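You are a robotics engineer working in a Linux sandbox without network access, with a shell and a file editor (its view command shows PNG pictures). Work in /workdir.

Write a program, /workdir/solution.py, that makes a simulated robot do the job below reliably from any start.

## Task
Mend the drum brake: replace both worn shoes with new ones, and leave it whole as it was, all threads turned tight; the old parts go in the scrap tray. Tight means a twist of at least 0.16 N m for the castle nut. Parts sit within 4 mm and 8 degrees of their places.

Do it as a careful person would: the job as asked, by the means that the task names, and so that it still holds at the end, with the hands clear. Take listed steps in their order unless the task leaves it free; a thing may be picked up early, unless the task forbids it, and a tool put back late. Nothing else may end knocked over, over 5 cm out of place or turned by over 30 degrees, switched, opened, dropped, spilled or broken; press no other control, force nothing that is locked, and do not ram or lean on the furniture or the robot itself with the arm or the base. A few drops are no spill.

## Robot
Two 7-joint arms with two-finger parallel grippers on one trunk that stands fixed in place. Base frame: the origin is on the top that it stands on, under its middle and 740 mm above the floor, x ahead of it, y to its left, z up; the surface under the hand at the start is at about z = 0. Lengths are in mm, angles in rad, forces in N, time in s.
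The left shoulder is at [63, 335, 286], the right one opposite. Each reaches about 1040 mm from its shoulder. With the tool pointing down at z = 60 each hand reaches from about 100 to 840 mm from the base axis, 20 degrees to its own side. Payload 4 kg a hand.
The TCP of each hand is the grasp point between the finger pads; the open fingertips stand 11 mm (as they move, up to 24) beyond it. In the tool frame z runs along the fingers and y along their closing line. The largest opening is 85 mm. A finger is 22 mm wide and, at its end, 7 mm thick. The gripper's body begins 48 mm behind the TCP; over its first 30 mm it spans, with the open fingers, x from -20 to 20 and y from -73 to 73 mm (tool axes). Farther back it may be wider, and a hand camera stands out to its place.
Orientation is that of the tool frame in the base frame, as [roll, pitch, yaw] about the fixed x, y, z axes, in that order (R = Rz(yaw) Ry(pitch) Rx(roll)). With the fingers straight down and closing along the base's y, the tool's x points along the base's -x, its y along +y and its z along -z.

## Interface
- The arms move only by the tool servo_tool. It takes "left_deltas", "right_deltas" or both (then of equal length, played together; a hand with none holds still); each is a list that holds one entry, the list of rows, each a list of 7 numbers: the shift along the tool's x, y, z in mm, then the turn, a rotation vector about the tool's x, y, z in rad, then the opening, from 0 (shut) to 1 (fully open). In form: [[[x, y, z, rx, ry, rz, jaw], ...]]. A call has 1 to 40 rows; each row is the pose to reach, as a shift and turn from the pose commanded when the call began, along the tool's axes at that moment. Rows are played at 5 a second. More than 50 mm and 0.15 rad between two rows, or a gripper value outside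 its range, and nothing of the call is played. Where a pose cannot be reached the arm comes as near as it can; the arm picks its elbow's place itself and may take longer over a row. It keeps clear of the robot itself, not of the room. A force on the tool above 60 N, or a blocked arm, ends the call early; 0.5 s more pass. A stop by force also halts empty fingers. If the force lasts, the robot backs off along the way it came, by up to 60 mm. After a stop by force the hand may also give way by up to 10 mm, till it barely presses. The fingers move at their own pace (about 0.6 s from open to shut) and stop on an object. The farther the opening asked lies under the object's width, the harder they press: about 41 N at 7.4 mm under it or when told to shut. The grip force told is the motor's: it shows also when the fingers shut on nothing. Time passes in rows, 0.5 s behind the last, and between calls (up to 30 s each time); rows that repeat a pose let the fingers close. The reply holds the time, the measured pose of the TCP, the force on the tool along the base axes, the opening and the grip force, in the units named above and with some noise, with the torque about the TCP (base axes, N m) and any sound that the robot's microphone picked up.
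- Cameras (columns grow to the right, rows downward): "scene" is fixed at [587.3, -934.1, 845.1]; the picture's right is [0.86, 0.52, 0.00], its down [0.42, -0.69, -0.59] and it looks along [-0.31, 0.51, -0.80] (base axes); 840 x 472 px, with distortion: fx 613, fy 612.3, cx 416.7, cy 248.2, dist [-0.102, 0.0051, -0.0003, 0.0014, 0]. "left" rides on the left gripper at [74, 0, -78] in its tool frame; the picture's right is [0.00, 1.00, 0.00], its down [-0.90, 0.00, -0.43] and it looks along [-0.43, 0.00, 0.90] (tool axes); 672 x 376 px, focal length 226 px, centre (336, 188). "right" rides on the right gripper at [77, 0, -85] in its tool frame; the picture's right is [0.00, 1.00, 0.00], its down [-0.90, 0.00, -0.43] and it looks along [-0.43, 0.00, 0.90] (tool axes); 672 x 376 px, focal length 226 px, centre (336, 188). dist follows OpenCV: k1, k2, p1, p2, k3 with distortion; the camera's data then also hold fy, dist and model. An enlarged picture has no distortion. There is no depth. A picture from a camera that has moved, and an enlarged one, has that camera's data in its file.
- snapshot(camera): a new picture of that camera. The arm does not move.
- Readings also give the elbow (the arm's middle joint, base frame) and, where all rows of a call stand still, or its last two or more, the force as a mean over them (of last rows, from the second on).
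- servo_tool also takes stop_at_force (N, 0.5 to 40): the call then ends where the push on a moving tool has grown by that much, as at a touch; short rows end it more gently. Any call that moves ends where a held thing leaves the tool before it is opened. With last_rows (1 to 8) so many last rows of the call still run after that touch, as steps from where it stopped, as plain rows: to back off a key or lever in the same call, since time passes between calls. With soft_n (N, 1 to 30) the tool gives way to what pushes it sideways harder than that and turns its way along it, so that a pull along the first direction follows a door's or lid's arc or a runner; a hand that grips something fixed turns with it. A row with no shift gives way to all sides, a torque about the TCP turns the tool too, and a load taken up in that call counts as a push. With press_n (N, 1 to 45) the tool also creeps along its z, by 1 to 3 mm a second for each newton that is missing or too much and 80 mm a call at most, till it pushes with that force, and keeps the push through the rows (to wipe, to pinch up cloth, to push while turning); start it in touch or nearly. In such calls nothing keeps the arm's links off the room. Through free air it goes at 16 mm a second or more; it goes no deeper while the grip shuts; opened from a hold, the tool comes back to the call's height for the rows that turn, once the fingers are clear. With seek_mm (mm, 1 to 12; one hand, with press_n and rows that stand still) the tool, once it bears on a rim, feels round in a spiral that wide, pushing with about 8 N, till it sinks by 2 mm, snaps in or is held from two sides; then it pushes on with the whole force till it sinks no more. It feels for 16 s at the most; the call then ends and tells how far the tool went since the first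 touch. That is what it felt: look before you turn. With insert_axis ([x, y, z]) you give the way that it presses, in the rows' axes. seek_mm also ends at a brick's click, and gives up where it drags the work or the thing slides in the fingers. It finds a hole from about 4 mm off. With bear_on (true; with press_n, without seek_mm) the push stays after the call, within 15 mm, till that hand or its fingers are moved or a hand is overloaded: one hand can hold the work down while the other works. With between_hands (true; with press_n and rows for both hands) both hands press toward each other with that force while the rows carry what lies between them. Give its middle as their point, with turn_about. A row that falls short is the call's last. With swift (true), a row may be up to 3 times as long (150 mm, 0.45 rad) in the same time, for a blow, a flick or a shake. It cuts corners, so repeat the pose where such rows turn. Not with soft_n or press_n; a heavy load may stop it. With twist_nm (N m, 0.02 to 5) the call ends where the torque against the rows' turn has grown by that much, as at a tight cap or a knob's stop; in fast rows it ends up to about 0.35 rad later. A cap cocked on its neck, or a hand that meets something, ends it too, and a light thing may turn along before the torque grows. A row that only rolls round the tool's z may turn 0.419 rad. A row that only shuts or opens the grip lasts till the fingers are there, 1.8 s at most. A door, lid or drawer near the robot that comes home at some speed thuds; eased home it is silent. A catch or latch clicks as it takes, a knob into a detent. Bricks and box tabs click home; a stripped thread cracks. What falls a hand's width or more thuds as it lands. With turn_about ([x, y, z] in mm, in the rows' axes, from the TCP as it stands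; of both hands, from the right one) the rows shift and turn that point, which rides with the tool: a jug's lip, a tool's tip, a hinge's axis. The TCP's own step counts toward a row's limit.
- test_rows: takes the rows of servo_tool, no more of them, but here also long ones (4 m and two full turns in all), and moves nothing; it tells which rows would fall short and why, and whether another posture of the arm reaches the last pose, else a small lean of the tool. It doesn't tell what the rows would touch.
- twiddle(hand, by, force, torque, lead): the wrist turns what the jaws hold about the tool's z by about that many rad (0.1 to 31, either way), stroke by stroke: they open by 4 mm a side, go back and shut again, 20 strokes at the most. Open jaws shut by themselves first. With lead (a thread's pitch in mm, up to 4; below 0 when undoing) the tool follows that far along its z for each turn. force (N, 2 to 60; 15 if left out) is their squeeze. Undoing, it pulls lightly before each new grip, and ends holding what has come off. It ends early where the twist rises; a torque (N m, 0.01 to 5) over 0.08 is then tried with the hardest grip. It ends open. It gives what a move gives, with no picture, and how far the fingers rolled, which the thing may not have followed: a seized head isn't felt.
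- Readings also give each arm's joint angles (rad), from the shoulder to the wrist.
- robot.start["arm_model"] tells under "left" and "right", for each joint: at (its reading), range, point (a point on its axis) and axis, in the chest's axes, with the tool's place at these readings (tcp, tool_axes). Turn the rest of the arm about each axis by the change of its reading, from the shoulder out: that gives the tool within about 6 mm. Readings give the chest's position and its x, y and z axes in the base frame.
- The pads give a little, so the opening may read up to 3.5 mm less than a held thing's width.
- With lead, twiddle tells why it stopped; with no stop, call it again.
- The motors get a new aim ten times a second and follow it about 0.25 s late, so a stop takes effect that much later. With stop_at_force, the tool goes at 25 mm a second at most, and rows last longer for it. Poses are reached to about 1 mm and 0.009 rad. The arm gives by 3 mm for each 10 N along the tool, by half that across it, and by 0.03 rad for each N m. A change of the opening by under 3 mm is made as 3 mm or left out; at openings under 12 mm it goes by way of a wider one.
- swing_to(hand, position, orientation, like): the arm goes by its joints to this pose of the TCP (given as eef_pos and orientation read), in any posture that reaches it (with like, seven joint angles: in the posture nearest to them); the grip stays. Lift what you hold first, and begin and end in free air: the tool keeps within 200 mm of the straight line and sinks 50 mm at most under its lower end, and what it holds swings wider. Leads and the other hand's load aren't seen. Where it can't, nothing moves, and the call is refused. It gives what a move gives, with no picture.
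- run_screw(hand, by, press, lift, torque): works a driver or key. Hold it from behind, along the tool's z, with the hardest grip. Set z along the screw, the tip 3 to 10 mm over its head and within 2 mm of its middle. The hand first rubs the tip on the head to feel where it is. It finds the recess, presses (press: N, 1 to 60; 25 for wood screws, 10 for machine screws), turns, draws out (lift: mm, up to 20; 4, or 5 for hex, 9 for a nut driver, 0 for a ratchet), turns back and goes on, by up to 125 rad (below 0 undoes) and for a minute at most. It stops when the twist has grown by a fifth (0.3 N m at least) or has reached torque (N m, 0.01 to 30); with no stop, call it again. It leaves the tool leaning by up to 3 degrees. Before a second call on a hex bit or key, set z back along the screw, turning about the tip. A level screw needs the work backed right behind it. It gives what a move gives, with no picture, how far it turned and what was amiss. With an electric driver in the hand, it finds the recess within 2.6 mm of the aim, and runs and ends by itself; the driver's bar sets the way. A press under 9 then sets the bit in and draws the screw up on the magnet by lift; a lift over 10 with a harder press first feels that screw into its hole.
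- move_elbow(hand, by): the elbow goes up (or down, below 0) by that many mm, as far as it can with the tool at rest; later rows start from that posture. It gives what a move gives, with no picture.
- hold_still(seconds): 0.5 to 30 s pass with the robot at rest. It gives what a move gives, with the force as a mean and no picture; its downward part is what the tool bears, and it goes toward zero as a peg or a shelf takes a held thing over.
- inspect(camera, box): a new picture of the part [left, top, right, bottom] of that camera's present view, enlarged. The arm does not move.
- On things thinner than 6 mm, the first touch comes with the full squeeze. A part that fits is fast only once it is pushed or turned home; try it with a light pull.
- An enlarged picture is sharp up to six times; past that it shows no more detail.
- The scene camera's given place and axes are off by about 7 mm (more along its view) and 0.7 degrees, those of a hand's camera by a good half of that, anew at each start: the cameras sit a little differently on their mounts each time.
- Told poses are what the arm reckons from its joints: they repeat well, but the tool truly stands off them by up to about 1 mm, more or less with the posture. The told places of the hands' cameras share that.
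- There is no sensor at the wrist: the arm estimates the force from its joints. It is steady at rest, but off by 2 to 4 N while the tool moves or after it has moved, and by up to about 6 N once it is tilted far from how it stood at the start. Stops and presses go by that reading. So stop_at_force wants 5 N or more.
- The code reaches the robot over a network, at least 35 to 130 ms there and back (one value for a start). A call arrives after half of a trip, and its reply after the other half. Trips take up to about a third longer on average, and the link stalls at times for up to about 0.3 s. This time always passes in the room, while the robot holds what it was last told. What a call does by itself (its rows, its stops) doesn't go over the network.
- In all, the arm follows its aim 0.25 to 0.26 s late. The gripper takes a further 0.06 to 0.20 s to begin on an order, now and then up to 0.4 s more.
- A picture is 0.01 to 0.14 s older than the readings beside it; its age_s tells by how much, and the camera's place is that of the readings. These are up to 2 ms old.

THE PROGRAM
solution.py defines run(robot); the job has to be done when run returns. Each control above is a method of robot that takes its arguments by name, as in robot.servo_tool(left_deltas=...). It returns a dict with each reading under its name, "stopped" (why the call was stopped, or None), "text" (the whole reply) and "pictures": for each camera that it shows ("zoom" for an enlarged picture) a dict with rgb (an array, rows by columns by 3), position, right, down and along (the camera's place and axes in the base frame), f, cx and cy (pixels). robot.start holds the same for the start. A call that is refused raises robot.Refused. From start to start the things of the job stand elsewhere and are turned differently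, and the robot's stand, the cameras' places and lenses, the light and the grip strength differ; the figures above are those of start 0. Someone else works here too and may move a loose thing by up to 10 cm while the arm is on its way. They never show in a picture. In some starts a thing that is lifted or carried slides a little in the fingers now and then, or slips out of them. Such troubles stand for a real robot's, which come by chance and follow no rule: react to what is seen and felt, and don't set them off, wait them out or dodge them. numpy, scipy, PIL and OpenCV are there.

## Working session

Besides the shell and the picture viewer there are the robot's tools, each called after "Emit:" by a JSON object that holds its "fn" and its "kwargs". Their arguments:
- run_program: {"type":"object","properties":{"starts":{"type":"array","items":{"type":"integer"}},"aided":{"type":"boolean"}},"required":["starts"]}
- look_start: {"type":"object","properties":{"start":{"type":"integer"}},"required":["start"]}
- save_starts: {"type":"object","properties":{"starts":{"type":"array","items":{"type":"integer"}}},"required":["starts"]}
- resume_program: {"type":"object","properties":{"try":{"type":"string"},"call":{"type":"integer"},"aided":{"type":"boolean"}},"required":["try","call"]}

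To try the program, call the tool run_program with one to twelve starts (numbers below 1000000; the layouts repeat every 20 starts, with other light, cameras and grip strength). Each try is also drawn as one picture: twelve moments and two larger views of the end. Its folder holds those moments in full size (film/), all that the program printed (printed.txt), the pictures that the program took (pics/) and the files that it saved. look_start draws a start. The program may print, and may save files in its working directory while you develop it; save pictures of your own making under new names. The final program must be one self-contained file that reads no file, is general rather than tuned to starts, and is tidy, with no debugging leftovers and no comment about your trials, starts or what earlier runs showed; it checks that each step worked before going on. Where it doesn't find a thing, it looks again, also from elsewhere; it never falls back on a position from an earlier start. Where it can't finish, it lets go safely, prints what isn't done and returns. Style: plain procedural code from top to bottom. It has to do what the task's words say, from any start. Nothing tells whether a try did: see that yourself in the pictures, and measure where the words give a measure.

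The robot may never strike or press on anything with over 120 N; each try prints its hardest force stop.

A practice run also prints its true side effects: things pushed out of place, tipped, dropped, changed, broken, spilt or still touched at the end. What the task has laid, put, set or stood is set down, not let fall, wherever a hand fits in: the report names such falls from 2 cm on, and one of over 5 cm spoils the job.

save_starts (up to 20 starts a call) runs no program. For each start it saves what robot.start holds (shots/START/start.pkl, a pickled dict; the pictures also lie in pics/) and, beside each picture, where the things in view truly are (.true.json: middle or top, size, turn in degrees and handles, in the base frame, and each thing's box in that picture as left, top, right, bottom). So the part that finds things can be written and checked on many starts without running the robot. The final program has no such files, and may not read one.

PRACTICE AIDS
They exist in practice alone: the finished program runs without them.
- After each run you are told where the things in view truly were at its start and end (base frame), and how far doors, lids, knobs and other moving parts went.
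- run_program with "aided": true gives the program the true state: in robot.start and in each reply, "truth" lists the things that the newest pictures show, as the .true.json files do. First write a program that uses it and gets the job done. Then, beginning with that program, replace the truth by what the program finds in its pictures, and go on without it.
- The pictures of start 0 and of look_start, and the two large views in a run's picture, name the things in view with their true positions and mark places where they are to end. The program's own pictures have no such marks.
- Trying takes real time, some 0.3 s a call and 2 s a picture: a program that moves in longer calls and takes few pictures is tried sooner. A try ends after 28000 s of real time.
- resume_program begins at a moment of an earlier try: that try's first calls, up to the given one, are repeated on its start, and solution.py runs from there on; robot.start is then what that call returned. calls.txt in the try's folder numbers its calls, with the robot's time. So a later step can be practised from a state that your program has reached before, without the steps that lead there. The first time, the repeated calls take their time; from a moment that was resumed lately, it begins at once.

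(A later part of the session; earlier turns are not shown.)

```bash
cd /workdir; cat runs/026_start117/log.txt | cut -c1-220 | head -200
```

```text
148  581   seen [ 334.1 -205.2    5.9] y-148.4 t0.0 roll 0 q 0.92  TRUE d[ 0.1 -0.2 -0.1] y31.0 t0
153  591 PICK x 0 depth 2 tip -2.3 w 11.7 after 11.7 None
158  599   seen [ 333.4 -205.3    5.9] y-148.5 t0.0 roll 0 q 0.92  TRUE d[-0.6 -0.3 -0.1] y31.0 t0
161  606     ! stopped in row 1 (right hand): the force on the tool passed its limit at 60 N (the reading [] [333.6, -203.9, 34.5]
163  609 PICK x 0 depth -1 tip 0.3 w 10.5 after 0.0 None
168  617   seen [ 334.5 -204.6    5.9] y-148.4 t0.0 roll 0 q 0.91  TRUE d[-0.5  0.4 -0.1] y31.0 t0
173  627 PICK x 16 depth 2 tip -2.2 w 11.7 after 11.7 None
178  635   seen [ 334.6 -204.3    5.9] y-148.0 t0.0 roll 0 q 0.90  TRUE d[-0.4 -0.3 -0.1] y32.0 t0
183  645 PICK x 20 depth 2 tip -1.9 w 11.7 after 11.7 None
188  653   seen [ 334.5 -204.3    5.9] y-148.2 t0.0 roll 0 q 0.91  TRUE d[-0.5 -0.3 -0.1] y32.0 t0
193  664 PICK x 24 depth 4 tip -4.4 w 11.7 after 11.7 None
198  671   seen [ 335.  -204.3    5.9] y-147.9 t0.0 roll 0 q 0.92  TRUE d[ 0.  -0.3 -0.1] y32.0 t0
203  681 PICK x 24 depth 2 tip -1.9 w 11.7 after 11.7 None
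208  689   seen [ 335.2 -204.1    5.9] y-147.7 t0.0 roll 0 q 0.91  TRUE d[ 0.2 -0.1 -0.1] y32.0 t0
213  699 PICK x 24 depth 0.5 tip -0.6 w 11.7 after 11.7 None
218  707   seen [ 335.2 -204.3    5.9] y-147.2 t0.0 roll 0 q 0.91  TRUE d[ 0.2 -0.3 -0.1] y33.0 t0
223  717 PICK x 28 depth 4 tip -4.0 w 11.7 after 11.7 None
228  725   seen [ 334.9 -204.2    5.9] y-147.1 t0.0 roll 0 q 0.92  TRUE d[-0.1 -0.2 -0.1] y33.0 t0
233  736 PICK x 28 depth 2 tip -2.6 w 11.7 after 11.7 None
238  744   seen [ 335.  -204.4    5.9] y-147.0 t0.0 roll 0 q 0.91  TRUE d[ 0.  -0.4 -0.1] y33.0 t0
243  754 PICK x 33 depth 4 tip -3.7 w 11.7 after 11.7 None
249  762   seen [ 335.1 -204.9    5.9] y-147.5 t0.0 roll 0 q 0.90  TRUE d[ 0.1  0.1 -0.1] y32.0 t0
254  772 PICK x 37 depth 4 tip -4.0 w 11.7 after 11.7 None
259  779   seen [ 335.4 -205.1    5.9] y-147.4 t0.0 roll 0 q 0.91  TRUE d[ 0.4 -0.1 -0.1] y32.0 t0
264  790 PICK x -24 depth 2 tip -2.4 w 11.7 after 11.7 None
269  798   seen [ 334.9 -205.1    5.9] y-147.8 t0.0 roll 0 q 0.92  TRUE d[-0.1 -0.1 -0.1] y32.0 t0
273  807     ! stopped in row 4 (right hand): the held thing left the tool; the commanded pose is now the [] [350.8, -194.8, 37.2]
274  809 PICK x -20 depth 0.5 tip -0.1 w 0.0 after 0.0 stopped in row 4 (right hand): the held thing left the tool; the commanded pose is now the measured one
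279  817   seen [ 331.5 -200.     5.9] y-147.1 t45.0 roll 45 q 0.90  TRUE d[-0.5 -0.  -0.1] y33.0 t45
284  828 PICK x 0 depth 3 tip -3.5 w 11.7 after 11.7 None
285  830     elbow [340.9, -537.8, 519.9] [-35.  57. -39. 114.  -4.  46.  40.]
289  837     !  ['right hand out of reach, approached as far as the arm can: row 1'] [362.1, -248.5, 71.5]
291  840   seen [ 311.3 -197.8    5.9] y-148.3 t0.0 roll 0 q 0.13  TRUE d[ -7.7 -17.8  -0.1] y32.0 t135
297  851 PICK x 0 depth 3 tip 5.4 w 0.0 after 0.0 None
303  862   seen [ 309.4 -191.6    5.9] y-148.1 t90.0 roll 90 q 0.38 
308  873 PICK x 0 depth 3 tip -2.9 w 11.7 after 11.7 None
314  884   seen [ 315.9 -181.1    5.9] y-149.0 t90.0 roll 90 q 0.44  TRUE d[-4.1 -2.1 -0.1] y31.0 t180
317  894   press None tip z 4.5 [-1.2  1.6  0.5]
321  902   seen [ 319.6 -178.9    5.9] y-145.5 t0.0 roll 0 q 0.89 
326  912 PICK x 0 depth 3 tip -2.8 w 11.7 after 11.7 None
332  924   seen [ 318.4 -177.     5.9] y-144.7 t0.0 roll 0 q 0.91  TRUE d[ 0.4 -0.  -0.1] y35.0 t180
337  935 PICK x 0 depth 3 tip -3.1 w 11.7 after 11.7 None
339  939     elbow [365.1, -509.1, 514.0] [-29.  58. -35. 115.  -9.  43.  45.]
342  944     !  ['right hand out of reach, approached as far as the arm can: row 1'] [351.8, -223.7, 71.8]
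344  947   seen [ 317.3 -175.4    5.9] y-144.3 t0.0 roll 0 q 0.91  TRUE d[ 0.3  0.6 -0.1] y36.0 t180
349  958 PICK x 0 depth 3 tip -2.8 w 11.7 after 11.7 None
355  969   seen [ 313.  -171.9    5.9] y-139.8 t0.0 roll 0 q 0.91  TRUE d[ 0.   0.1 -0.1] y40.0 t180
360  980 PICK x 0 depth 3 tip -3.1 w 11.7 after 11.7 None
366  991   seen [ 298.9 -162.1    5.9] y-140.3 t0.0 roll 0 q 0.16  TRUE d[  3.9 -11.1  -0.1] y40.0 t45
372 1002 PICK x 0 depth 3 tip 5.5 w 0.0 after 0.0 None
375 1007     elbow [376.0, -480.0, 519.9] [-24.  57. -32. 117. -11.  42.  47.]
378 1013   seen [ 294.9 -150.5    5.9] y-139.8 t45.0 roll -45 q 0.54  TRUE d[-0.1  0.5 -0.1] y40.0 t45
383 1024 PICK x 0 depth 3 tip -2.9 w 11.7 after 11.7 None
385 1028     elbow [379.0, -488.9, 510.0] [-25.  58. -37. 117.  -7.  40.  42.]
388 1033     !  ['right hand out of reach, approached as far as the arm can: row 1'] [331.9, -193.9, 71.4]
390 1037   seen [ 287.7 -142.3    5.9] y-139.5 t45.0 roll -45 q 0.90  TRUE d[-0.3 -0.3 -0.1] y40.0 t135
393 1045   press stopped in row 5 (right hand): the force on the tool changed by as much as was asked; the commanded pose now lies on the row's line, as far along as the tool got tip z 34.8 [-0.3  1.   1.3]
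397 1053   seen [ 288.  -142.4    5.9] y-139.6 t45.0 roll -45 q 0.89  TRUE d[-0.  -0.4 -0.1] y40.0 t135
403 1064 PICK x 0 depth 3 tip 28.9 w 0.0 after 0.0 None
409 1075   seen [ 287.7 -142.2    5.9] y-139.3 t45.0 roll -45 q 0.90  TRUE d[-0.3 -0.2 -0.1] y41.0 t135
412 1087   press None tip z 4.7 [0. 0. 2.]
416 1094   seen [ 279.4 -133.7    5.9] y-128.0 t0.0 roll 0 q 0.86 
422 1106 PICK x 0 depth 3 tip 23.0 w 0.0 after 0.0 None
428 1117   seen [ 283.  -136.8    5.9] y-128.1 t45.0 roll -45 q 0.90  TRUE d[-0.   0.2 -0.1] y52.0 t135
433 1128 PICK x 0 depth 3 tip -3.6 w 11.7 after 11.7 None
439 1140   seen [ 266.5 -136.6    5.9] y-130.5 t90.0 roll 90 q 0.34  TRUE d[-5.5 -6.6 -0.1] y50.0 t135
442 1148   press stopped in row 5 (right hand): the force on the tool changed by as much as was asked; the commanded pose now lies on the row's line, as far along as the tool got tip z 34.7 [-0.9 -0.4  0.9]
446 1156   seen [ 272.5 -129.9    5.9] y-129.5 t0.0 roll 0 q 0.45  TRUE d[ 0.5  0.1 -0.1] y50.0 t135
```

```bash
cd /workdir; cat dev/e9.py; wc -l src/*.py; cat src/00_head.py src/10_geom.py src/20_parts.py
```

```text
def press_flat(robot, name, low):
    T, STATE['jaw'] = WORLD[name], 0.0
    side = np.sign(T[2, 1] * T[2, 2] or 1) * np.sign((T[:3, 1] @ unit(yaw_of(T) + 90)) * T[2, 2] + 1e-9) * unit(yaw_of(T) + 90)
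    touch = carry(T, (35, 0, 0)) * [1, 1, 0] - 3 * side + (13.5 + tip_reach(0)) * UP
    at = min((pose(touch, yaw_of(T) + turn) @ FINGERS_DOWN for turn in (90, -90)), key=lambda U: abs(posture(U)[1]))
    visit(robot, at); go(robot, at, 3, stop_at_force=15)
    s = go(robot, shifted(at, 14 * side + (low - 13.5) * UP), 1.5, stop_at_force=15)
    log('  press', s, 'tip z %.1f' % (STATE['tool'][2, 3] - tip_reach(0)), STATE['force'])
    WORLD[name] = levelled(shifted(T, 7 * side)); let_go(robot, 0)
def quick(robot, name):
    point = carry(WORLD[name], middle(name)); before = WORLD[name]
    visit(robot, upright(point * [1, 1, 0] + 100 * UP, 0) @ pose((-30, 0, 0)))
    v = look(robot, point, 60); L = levelled(before); L[2, 3] = 5.9
    WORLD[name], q = best_of(fit([v], SPRING, L @ pose(roll=r), L, (15, 20, 0, 0, 0, 25)) for r in (0, 45, -45, 90))
    WORLD[name], q = refine([v], name, WORLD[name], (3, 3, 0, 0, 0, 4))
    log('  seen', say(WORLD[name]), 'roll %.0f' % math.degrees(math.atan2(WORLD[name][2, 1], WORLD[name][2, 2])), 'q %.2f' % q, tr(name))
def pick(robot, name, x, depth, pitch=0):
    L = levelled(WORLD[name]); G = min(grips(12, 15.5, [pose((x, 0, 0))], [pitch], [depth]), key=lambda g: abs(posture(L @ g['pose'])[1]))
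    at = L @ G['pose']; STATE['jaw'] = 15.5
    visit(robot, at); creep(robot, at, 7, 1); z = STATE['tool'][2, 3] - tip_reach(12) - L[2, 3]
    w = set_jaw(robot, 0); s = go(robot, raised(at, 12), 3); play(robot, [STATE['aim']] * 4)
    log('PICK x', x, 'depth', depth, 'tip %.1f' % z, 'w', w, 'after', STATE['width'], s)
    return at
def experiment(robot):
    name = 'first spring'; quick(robot, name)
    for x, depth in ((0, 2), (0, -1), (16, 2), (20, 2), (24, 4), (24, 2), (24, 0.5), (28, 4), (28, 2), (33, 4), (37, 4), (-24, 2), (-20, 0.5)):
        at = pick(robot, name, x, depth)
        if x == 33: look(robot, WORLD[name][:3, 3], 50)
        go(robot, raised(at, 0.5), 3); let_go(robot, 15.5); quick(robot, name)
    for k, low in enumerate((4.5, 4.5, 6, 6, 4.5, 4.5, 4.5, 4.5)):
        for _ in range(1 + k % 2):
            at = pick(robot, name, 0, 3); F = pose(WORLD[name][:3, 3], yaw_of(WORLD[name]))
            sign = 1 if posture(F @ pose(roll=45) @ np.linalg.inv(F) @ at)[0] > posture(F @ pose(roll=-45) @ np.linalg.inv(F) @ at)[0] else -1
            T = F @ pose(roll=45 * sign) @ np.linalg.inv(F) @ at
            go(robot, raised(T, 25), 10); go(robot, raised(T, 8), 3); let_go(robot, 15.5); quick(robot, name)
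        if tilt_of(WORLD[name]) > 20:
            press_flat(robot, name, low); quick(robot, name)
   18 src/00_head.py
  159 src/10_geom.py
  141 src/20_parts.py
  291 src/30_vis.py
  189 src/40_move.py
  150 src/45_plan.py
  151 src/50_survey.py
   94 src/55_find.py
  187 src/60_handle.py
  122 src/70_job.py
 1502 total
"""Replace both shoes of a drum brake, using the right arm and its hand camera."""
import functools
import itertools
import math

import cv2
import numpy as np
from scipy.ndimage import distance_transform_edt, label, maximum_filter1d
from scipy.spatial.transform import Rotation

STATE = {}
WORLD = {}


class Stuck(Exception):
    """The job cannot go on."""


# ---------------------------------------------------------------- poses and solids

UP = np.array([0.0, 0.0, 1.0])
ON_ITS_SIDE = np.array([[0.0, 0.0, 1.0], [1.0, 0.0, 0.0], [0.0, 1.0, 0.0]])


def unit(heading):
    return np.array([math.cos(math.radians(heading)), math.sin(math.radians(heading)), 0.0])


def wrap(angle, period=360.0):
    return (angle + period / 2) % period - period / 2


def pose(position=(0, 0, 0), yaw=0.0, pitch=0.0, roll=0.0):
    """A 4 x 4 pose from a position and angles in degrees."""
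    T = np.eye(4)
    T[:3, :3] = Rotation.from_euler('ZYX', [yaw, pitch, roll], degrees=True).as_matrix()
    T[:3, 3] = position
    return T


def carry(T, points):
    return np.asarray(points, float) @ T[:3, :3].T + T[:3, 3]


def shifted(T, by):
    return pose(by) @ T


def raised(T, by):
    return shifted(T, by * UP)


def yaw_of(T):
    return math.degrees(math.atan2(T[1, 0], T[0, 0]))


def tilt_of(T):
    return math.degrees(math.acos(np.clip(T[2, 2], -1, 1)))


def levelled(T):
    return pose(T[:3, 3], yaw_of(T))


def nudge(step):
    """The small motion given by three shifts in mm and three turns in degrees."""
    T = np.eye(4)
    T[:3, :3] = Rotation.from_rotvec(np.radians(step[3:6])).as_matrix()
    T[:3, 3] = step[:3]
    return T


def disc(at, radius, z0, z1, bore=0.0, arc=None, show='nfs', axes=np.eye(3)):
    """An upright cylinder, tube or sector. show names the edges to trace: near rim, far rim, sides, contour."""
    return dict(at=np.array(at[:2], float), radius=radius, bore=bore, arc=arc, z=(z0, z1), show=show, axes=axes)


def prism(corners, z0, z1, bore=0.0, show='nfs', axes=np.eye(3)):
    """An upright prism over a convex outline, perhaps with a hole through its middle."""
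    corners = np.array(corners, float)[:, :2]
    sides = np.roll(corners, -1, 0) - corners
    normals = sides[:, ::-1] * [1, -1] / np.linalg.norm(sides, axis=1, keepdims=True)
    normals *= np.sign(((corners - corners.mean(0)) * normals).sum(1))[:, None]
    return dict(at=corners.mean(0), corners=corners, normals=normals, bore=bore, arc=None, z=(z0, z1), show=show, axes=axes)


def block(at, length, width, z0, z1, yaw=0.0, **more):
    outline = np.array([[1, 1, 0], [-1, 1, 0], [-1, -1, 0], [1, -1, 0]]) * [length / 2, width / 2, 0]
    return prism(carry(pose((at[0], at[1], 0), yaw), outline), z0, z1, **more)


def hexagon(at, flats, z0, z1, yaw=0.0, **more):
    return prism([at[:2] + flats / math.sqrt(3) * unit(yaw + 30 + 60 * k)[:2] for k in range(6)], z0, z1, **more)


def distance(solids, points):
    """How far the points lie outside the solids; below zero inside."""
    nearest = np.full(points.shape[:-1], 1e4)
    for s in solids:
        P = points @ s['axes']
        x, y = P[..., 0] - s['at'][0], P[..., 1] - s['at'][1]
        if 'corners' in s:
            walls = [x * n[0] + y * n[1] - (c - s['at']) @ n for c, n in zip(s['corners'], s['normals'])]
        else:
            walls = [np.sqrt(x * x + y * y) - s['radius']]
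        if s['bore']:
            walls.append(s['bore'] - np.sqrt(x * x + y * y))
        if s['arc']:
            a, b = unit(s['arc'][0]), unit(s['arc'][1])
            walls += [x * a[1] - y * a[0], y * b[0] - x * b[1]]
        across, along = functools.reduce(np.maximum, walls), np.maximum(s['z'][0] - P[..., 2], P[..., 2] - s['z'][1])
        corner = np.sqrt(np.maximum(across, 0) ** 2 + np.maximum(along, 0) ** 2)
        nearest = np.minimum(nearest, corner + np.minimum(np.maximum(across, along), 0))
    return nearest


def outline(s, gap):
    """Points round a solid's ground plan, their outward normals, and its corners."""
    points, normals, (a0, a1) = [], [], s['arc'] or (0, 360)
    for r, sign in ((s.get('radius'), 1), (s['bore'], -1)):
        if r:
            count = max(12, int(math.radians(a1 - a0) * r / gap))
            angles = np.radians(a0 + (a1 - a0) * (np.arange(count) + 0.5) / count)
            out = np.stack([np.cos(angles), np.sin(angles)], -1)
            points.append(s['at'] + r * out)
            normals.append(sign * out)
    if 'corners' in s:
        straight, corners = zip(s['corners'], np.roll(s['corners'], -1, 0), s['normals']), list(s['corners'])
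    else:
        straight = [(s['at'] + s['bore'] * unit(a)[:2], s['at'] + s['radius'] * unit(a)[:2], unit(a + side)[:2])
                    for a, side in zip(s['arc'] or (), (-90, 90))]
        corners = [end for a, b, _ in straight for end in (a, b)]
    for a, b, normal in straight:
        count = max(2, int(np.linalg.norm(b - a) / gap))
        points.append(a + np.outer((np.arange(count) + 0.5) / count, b - a))
        normals.append(np.tile(normal, (count, 1)))
    return np.vstack(points), np.vstack(normals), corners


def skin(solids, gap):
    """Points on the rims and walls of the solids."""
    points = []
    for s in solids:
        flat, _, corners = outline(s, gap)
        levels = np.linspace(*s['z'], int((s['z'][1] - s['z'][0]) / gap) + 2)
        points.append(np.array([[*p, z] for z in levels for p in [*flat, *corners]]) @ s['axes'].T)
    return np.vstack(points)


def edges(solids, eye, gap):
    """Points on the traced edges of the solids as seen from eye, and the edges' directions."""
    rows = []
    for s in (s for s in solids if s['show']):
        flat, normals, corners = outline(s, gap)
        local, seen_from, ones = [], eye @ s['axes'], np.ones((len(flat), 1))
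        for z, other_z, sign in ((s['z'][1], s['z'][0], 1), (*s['z'], -1)):
            rim = np.hstack([flat, z * ones, normals[:, ::-1] * [-1, 1], 0 * ones, normals, sign * ones])
            if ('n' if sign * (seen_from[2] - other_z) > 0 else 'f') in s['show']:
                local.append(rim)
            elif 'c' in s['show']:
                local.append(rim[((seen_from[:2] - flat) * normals).sum(1) * sign * (seen_from[2] - z) < 0])
        if 's' in s['show']:
            x, y = seen_from[:2] - s['at']
            if not corners and math.hypot(x, y) > 1.5 * s['radius']:
                spread = math.degrees(math.acos(s['radius'] / math.hypot(x, y)))
                corners = [s['at'] + s['radius'] * unit(math.degrees(math.atan2(y, x)) + k * spread)[:2] for k in (-1, 1)]
            count = max(1, int((s['z'][1] - s['z'][0]) / gap))
            for c in corners:
                out = (c - s['at']) / np.linalg.norm(c - s['at'])
                local.append([[*c, z, 0, 0, 1, *out, 0] for z in np.interp(np.arange(count) + 0.5, (0, count), s['z'])])
        if local:
            rows.append(np.vstack(local).reshape(-1, 3, 3) @ s['axes'].T)
    points, ways, outward = np.vstack(rows).transpose(1, 0, 2)
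    exposed = distance(solids, points + 0.5 * outward) > 0.2
    return points[exposed], ways[exposed]


# ---------------------------------------------------------------- the parts, each in its own frame

def finger_solids(opening):
    """Pads, fingers and links of the gripper in the tool's frame."""
    half, tip = opening / 2, tip_reach(opening)
    solids = []
    for side in (1, -1):
        for width, corners in (
                (11.2, [(half, tip), (half + 7.3, tip), (half + 7.3, tip - 38), (half, tip - 38)]),
                (8, [(half + 7, tip - 5), (half + 14.5, tip - 7), (half + 14.5, tip - 42), (half + 7, tip - 42)]),
                (8, [(half + 7, tip - 34), (half + 14.5, tip - 34), (half + 26, tip - 45), (half + 7, tip - 50)]),
                (14, [(half + 20, tip - 48), (half + 26, tip - 44), (half + 31, tip - 47), (66 + half / 4, -66 - half / 2),
                      (58, -76 - half / 2)]),
                (14, [(half + 1.5, tip - 39), (half + 14, tip - 39), (20, -80), (7, -80)]),
                (19, [(half * 0.6 + 3, -42), (half * 0.6 + 17, -42), (20, -84), (7, -84)]),
                (15, [(0, -48), (22, -48), (43, -84), (0, -84)])):
            solids.append(prism(np.array(corners) * [side, 1], -width, width, axes=ON_ITS_SIDE))
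    return solids


def tip_reach(opening):
    """How far the fingertips stand beyond the TCP."""
    return math.sqrt(57.5 ** 2 - (opening / 2 - 5.5) ** 2) - 33.0


@functools.cache
def hand_skin(opening):
    """Points on the whole hand, closest together at the fingers' ends."""
    solids = finger_solids(opening)
    return np.vstack([skin([s], 2.5 if s['corners'][:, 1].max() > 0 else 5.0) for s in solids] + [HAND_BODY])


def both(make):
    return make(1) + make(-1)


HAND_BODY = skin([disc((0, 0), 42, -340, -98), block((-46, 0), 24, 36, -123, -84), block((66, 0), 60, 36, -125, -80),
                  block((55, 0), 46, 92, -172, -133), block((0, 0), 40, 86, -100, -80)], 12.0)
PLATE = [block((0, 0), 160.3, 160.3, 0, 8.5, show='n')] + \
    [s for x in (66.7, -66.7) for y in (66.7, -66.7) for s in (disc((x, y), 8.3, 8.5, 10.2, show='n'), disc((x, y), 6.5, 10, 16, show=''))]
BACKPLATE = [disc((0, 0), 69.5, 41, 45, show='n'), disc((0, 0), 30, 8, 41, show='')]
SPINDLE = [disc((0, 0), 10.5, 45, 75.6, show='ns'), disc((0, 0), 7.5, 75.6, 104, show='s'),
           disc((0, 0), 6, 104, 123, show='s'), disc((0, 0), 5, 123, 124.1, show='n')]
ANCHORS = both(lambda k: [disc((13.6 * k, 48.55 * k), 4, 45, 57, show='s'), disc((13.6 * k, 48.55 * k), 2.9, 57, 58.2, show='n'),
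                          block((3.2 * k, -50.8 * k), 5, 13, 45, 58, show='n')])
BRAKE = PLATE + BACKPLATE + SPINDLE + ANCHORS
SHOE = [disc((0, 0), 53.3, 0, 5.1, bore=36.1, arc=(-68.2, 64.5), show='n'),
        disc((0, 0), 57.9, 0, 22.2, bore=53.2, arc=(-68.2, 63.9), show='n'),
        disc((0, 0), 62, 1, 21.2, bore=57.9, arc=(-62, 57.9), show='n'),
        disc((13.6, 48.55), 8.6, 0, 8, bore=4.8, show='n'),
        disc((0, 0), 57.9, 0, 12.2, bore=42, arc=(-80.2, -68.1), show='n')] + \
    both(lambda k: [disc((33.2, 30.2 * k), 4.8, 5, 19.4, show='ns'), disc((33.2, 30.2 * k), 2.2, 19.4, 26.2, show='s'),
                    disc((33.2, 30.2 * k), 1.2, 26.2, 27.3, show='n')])
SPRING = [disc((0, 0), 5.55, -22, 22, axes=ON_ITS_SIDE, show='s'), disc((0, 0), 1.1, -28, 28, axes=ON_ITS_SIDE, show='s')] + \
    both(lambda k: [disc((33.2 * k, 0), 5.7, -1.2, 1.2, bore=3.1, show='c')])
DRUM = [disc((0, 0), 67, 27, 33.2, bore=8.2, show='n'), disc((0, 0), 67.3, 0.5, 27, bore=63, show='f'),
        disc((0, 0), 19.6, 33, 53.9, bore=8.3, show='ns')] + \
    [s for at in (56 * unit(72 * k) for k in range(5)) for s in (
        disc(at, 7.3, 33, 36.7, show='n'), disc(at, 3.8, 36.7, 49, show='s'), disc(at, 3, 49, 50.4, show='n'))]
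WASHER = [disc((0, 0), 15, 0.3, 5.8, bore=8.2, show='nf')]
NUT = [hexagon(np.zeros(2), 24.1, 0, 11.5, bore=6.3)] + [block(9.1 * unit(60 * k), 4.1, 4.1, 11.5, 15.2, 60 * k, show='n') for k in range(6)]
TRAY = both(lambda k: [block((0, 78.5 * k), 169, 2.5, 0, 34.5, show='n'), block((83.5 * k, 0), 2.5, 159, 0, 34.5, show='n')]) + \
    [block((0, 0), 169, 159, 0, 4, show='')]
LEAFLET = [prism([(-96.5, 0), (55, 264), (60, 261), (96.5, 0)], -210, 210, axes=ON_ITS_SIDE)]
ARM = [disc((0, 0), 55, 0, 350)]
SHAPES = dict(brake=BRAKE, shoe=SHOE, spring=SPRING, drum=DRUM, washer=WASHER, nut=NUT, tray=TRAY, leaflet=LEAFLET, arm=ARM)
SKINS = {name: skin(solids, 20.0 if name in ('leaflet', 'arm') else 5.0) for name, solids in SHAPES.items()}
STACK = dict(drum=47.0, washer=101.0, nut=107.0)


def kind(name):
    return name.split()[-1]


def shape(name):
    return SHAPES[kind(name)]


def middle(name):
    return (SKINS[kind(name)].min(0) + SKINS[kind(name)].max(0)) / 2


def girth(name):
    """The radius of a part's ground plan."""
    return np.linalg.norm((SKINS[kind(name)] - middle(name))[:, :2], axis=1).max()


def apart(name, A, B):
    """How far a part's farthest point moves from one pose to the other."""
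    return np.linalg.norm(carry(A, SKINS[kind(name)]) - carry(B, SKINS[kind(name)]), axis=1).max()


def held_pose():
    return STATE['tool'] @ np.linalg.inv(STATE['grip'])


def others(name=None):
    """The shapes and poses of all known things but one, the hand's load included."""
    things = {**WORLD, STATE['held']: held_pose()} if STATE['held'] else WORLD
    return [(shape(other), T) for other, T in things.items() if other != name]


def gaps(points, limit, skip=None):
    """How far each point lies from the known things, up to a limit."""
    gap = np.full(points.shape[:-1], float(limit))
    for name, T in WORLD.items():
        local, extent = carry(np.linalg.inv(T), points), SKINS[kind(name)]
        near = ((local > extent.min(0) - limit) & (local < extent.max(0) + limit)).all(-1)
        if name != skip and near.any():
            gap[near] = np.minimum(gap[near], distance(shape(name), local[near]))
    return gap


def lattice(reaches, steps):
    axes = [np.arange(-int(r / s), int(r / s) + 1) * s for r, s in zip(reaches, steps)]
    return np.stack(np.meshgrid(*axes, indexing='ij'), -1).reshape(-1, len(axes)).astype(float)


def rests(name, T):
    """Whether a part in that pose would touch the bench or another thing without lying inside it."""
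    inner = (SKINS[kind(name)][:, None] + lattice([1.2] * 3, [1.2] * 3)).reshape(-1, 3)
    inner = carry(T, inner[distance(shape(name), inner) < -1])
    gap = np.minimum(gaps(inner, 6, name), inner[:, 2] + 1)
    return gap.min() < 6 and np.mean(gap < 0) < 0.06


def grounded(name, T):
    """The pose moved up or down a little, to where the part just touches what lies under it."""
    shifts = np.arange(-3, 3.1, 0.25)
    points = carry(T, skin(shape(name), 2.5)) + shifts[:, None, None] * UP
    overlap = -np.minimum(gaps(points, 1, name), points[..., 2] - 0.4).min(1).clip(max=0)
    best = (overlap + 0.3 * shifts).argmin()
    return raised(T, shifts[best]) if best else T


def standing(name, turn, place):
    """A part's pose when it is turned like that, with its middle over the place and its lowest point on it."""
    points = carry(turn, SKINS[kind(name)])
    return shifted(turn, place - [*carry(turn, middle(name))[:2], points[:, 2].min() - 0.4])
```

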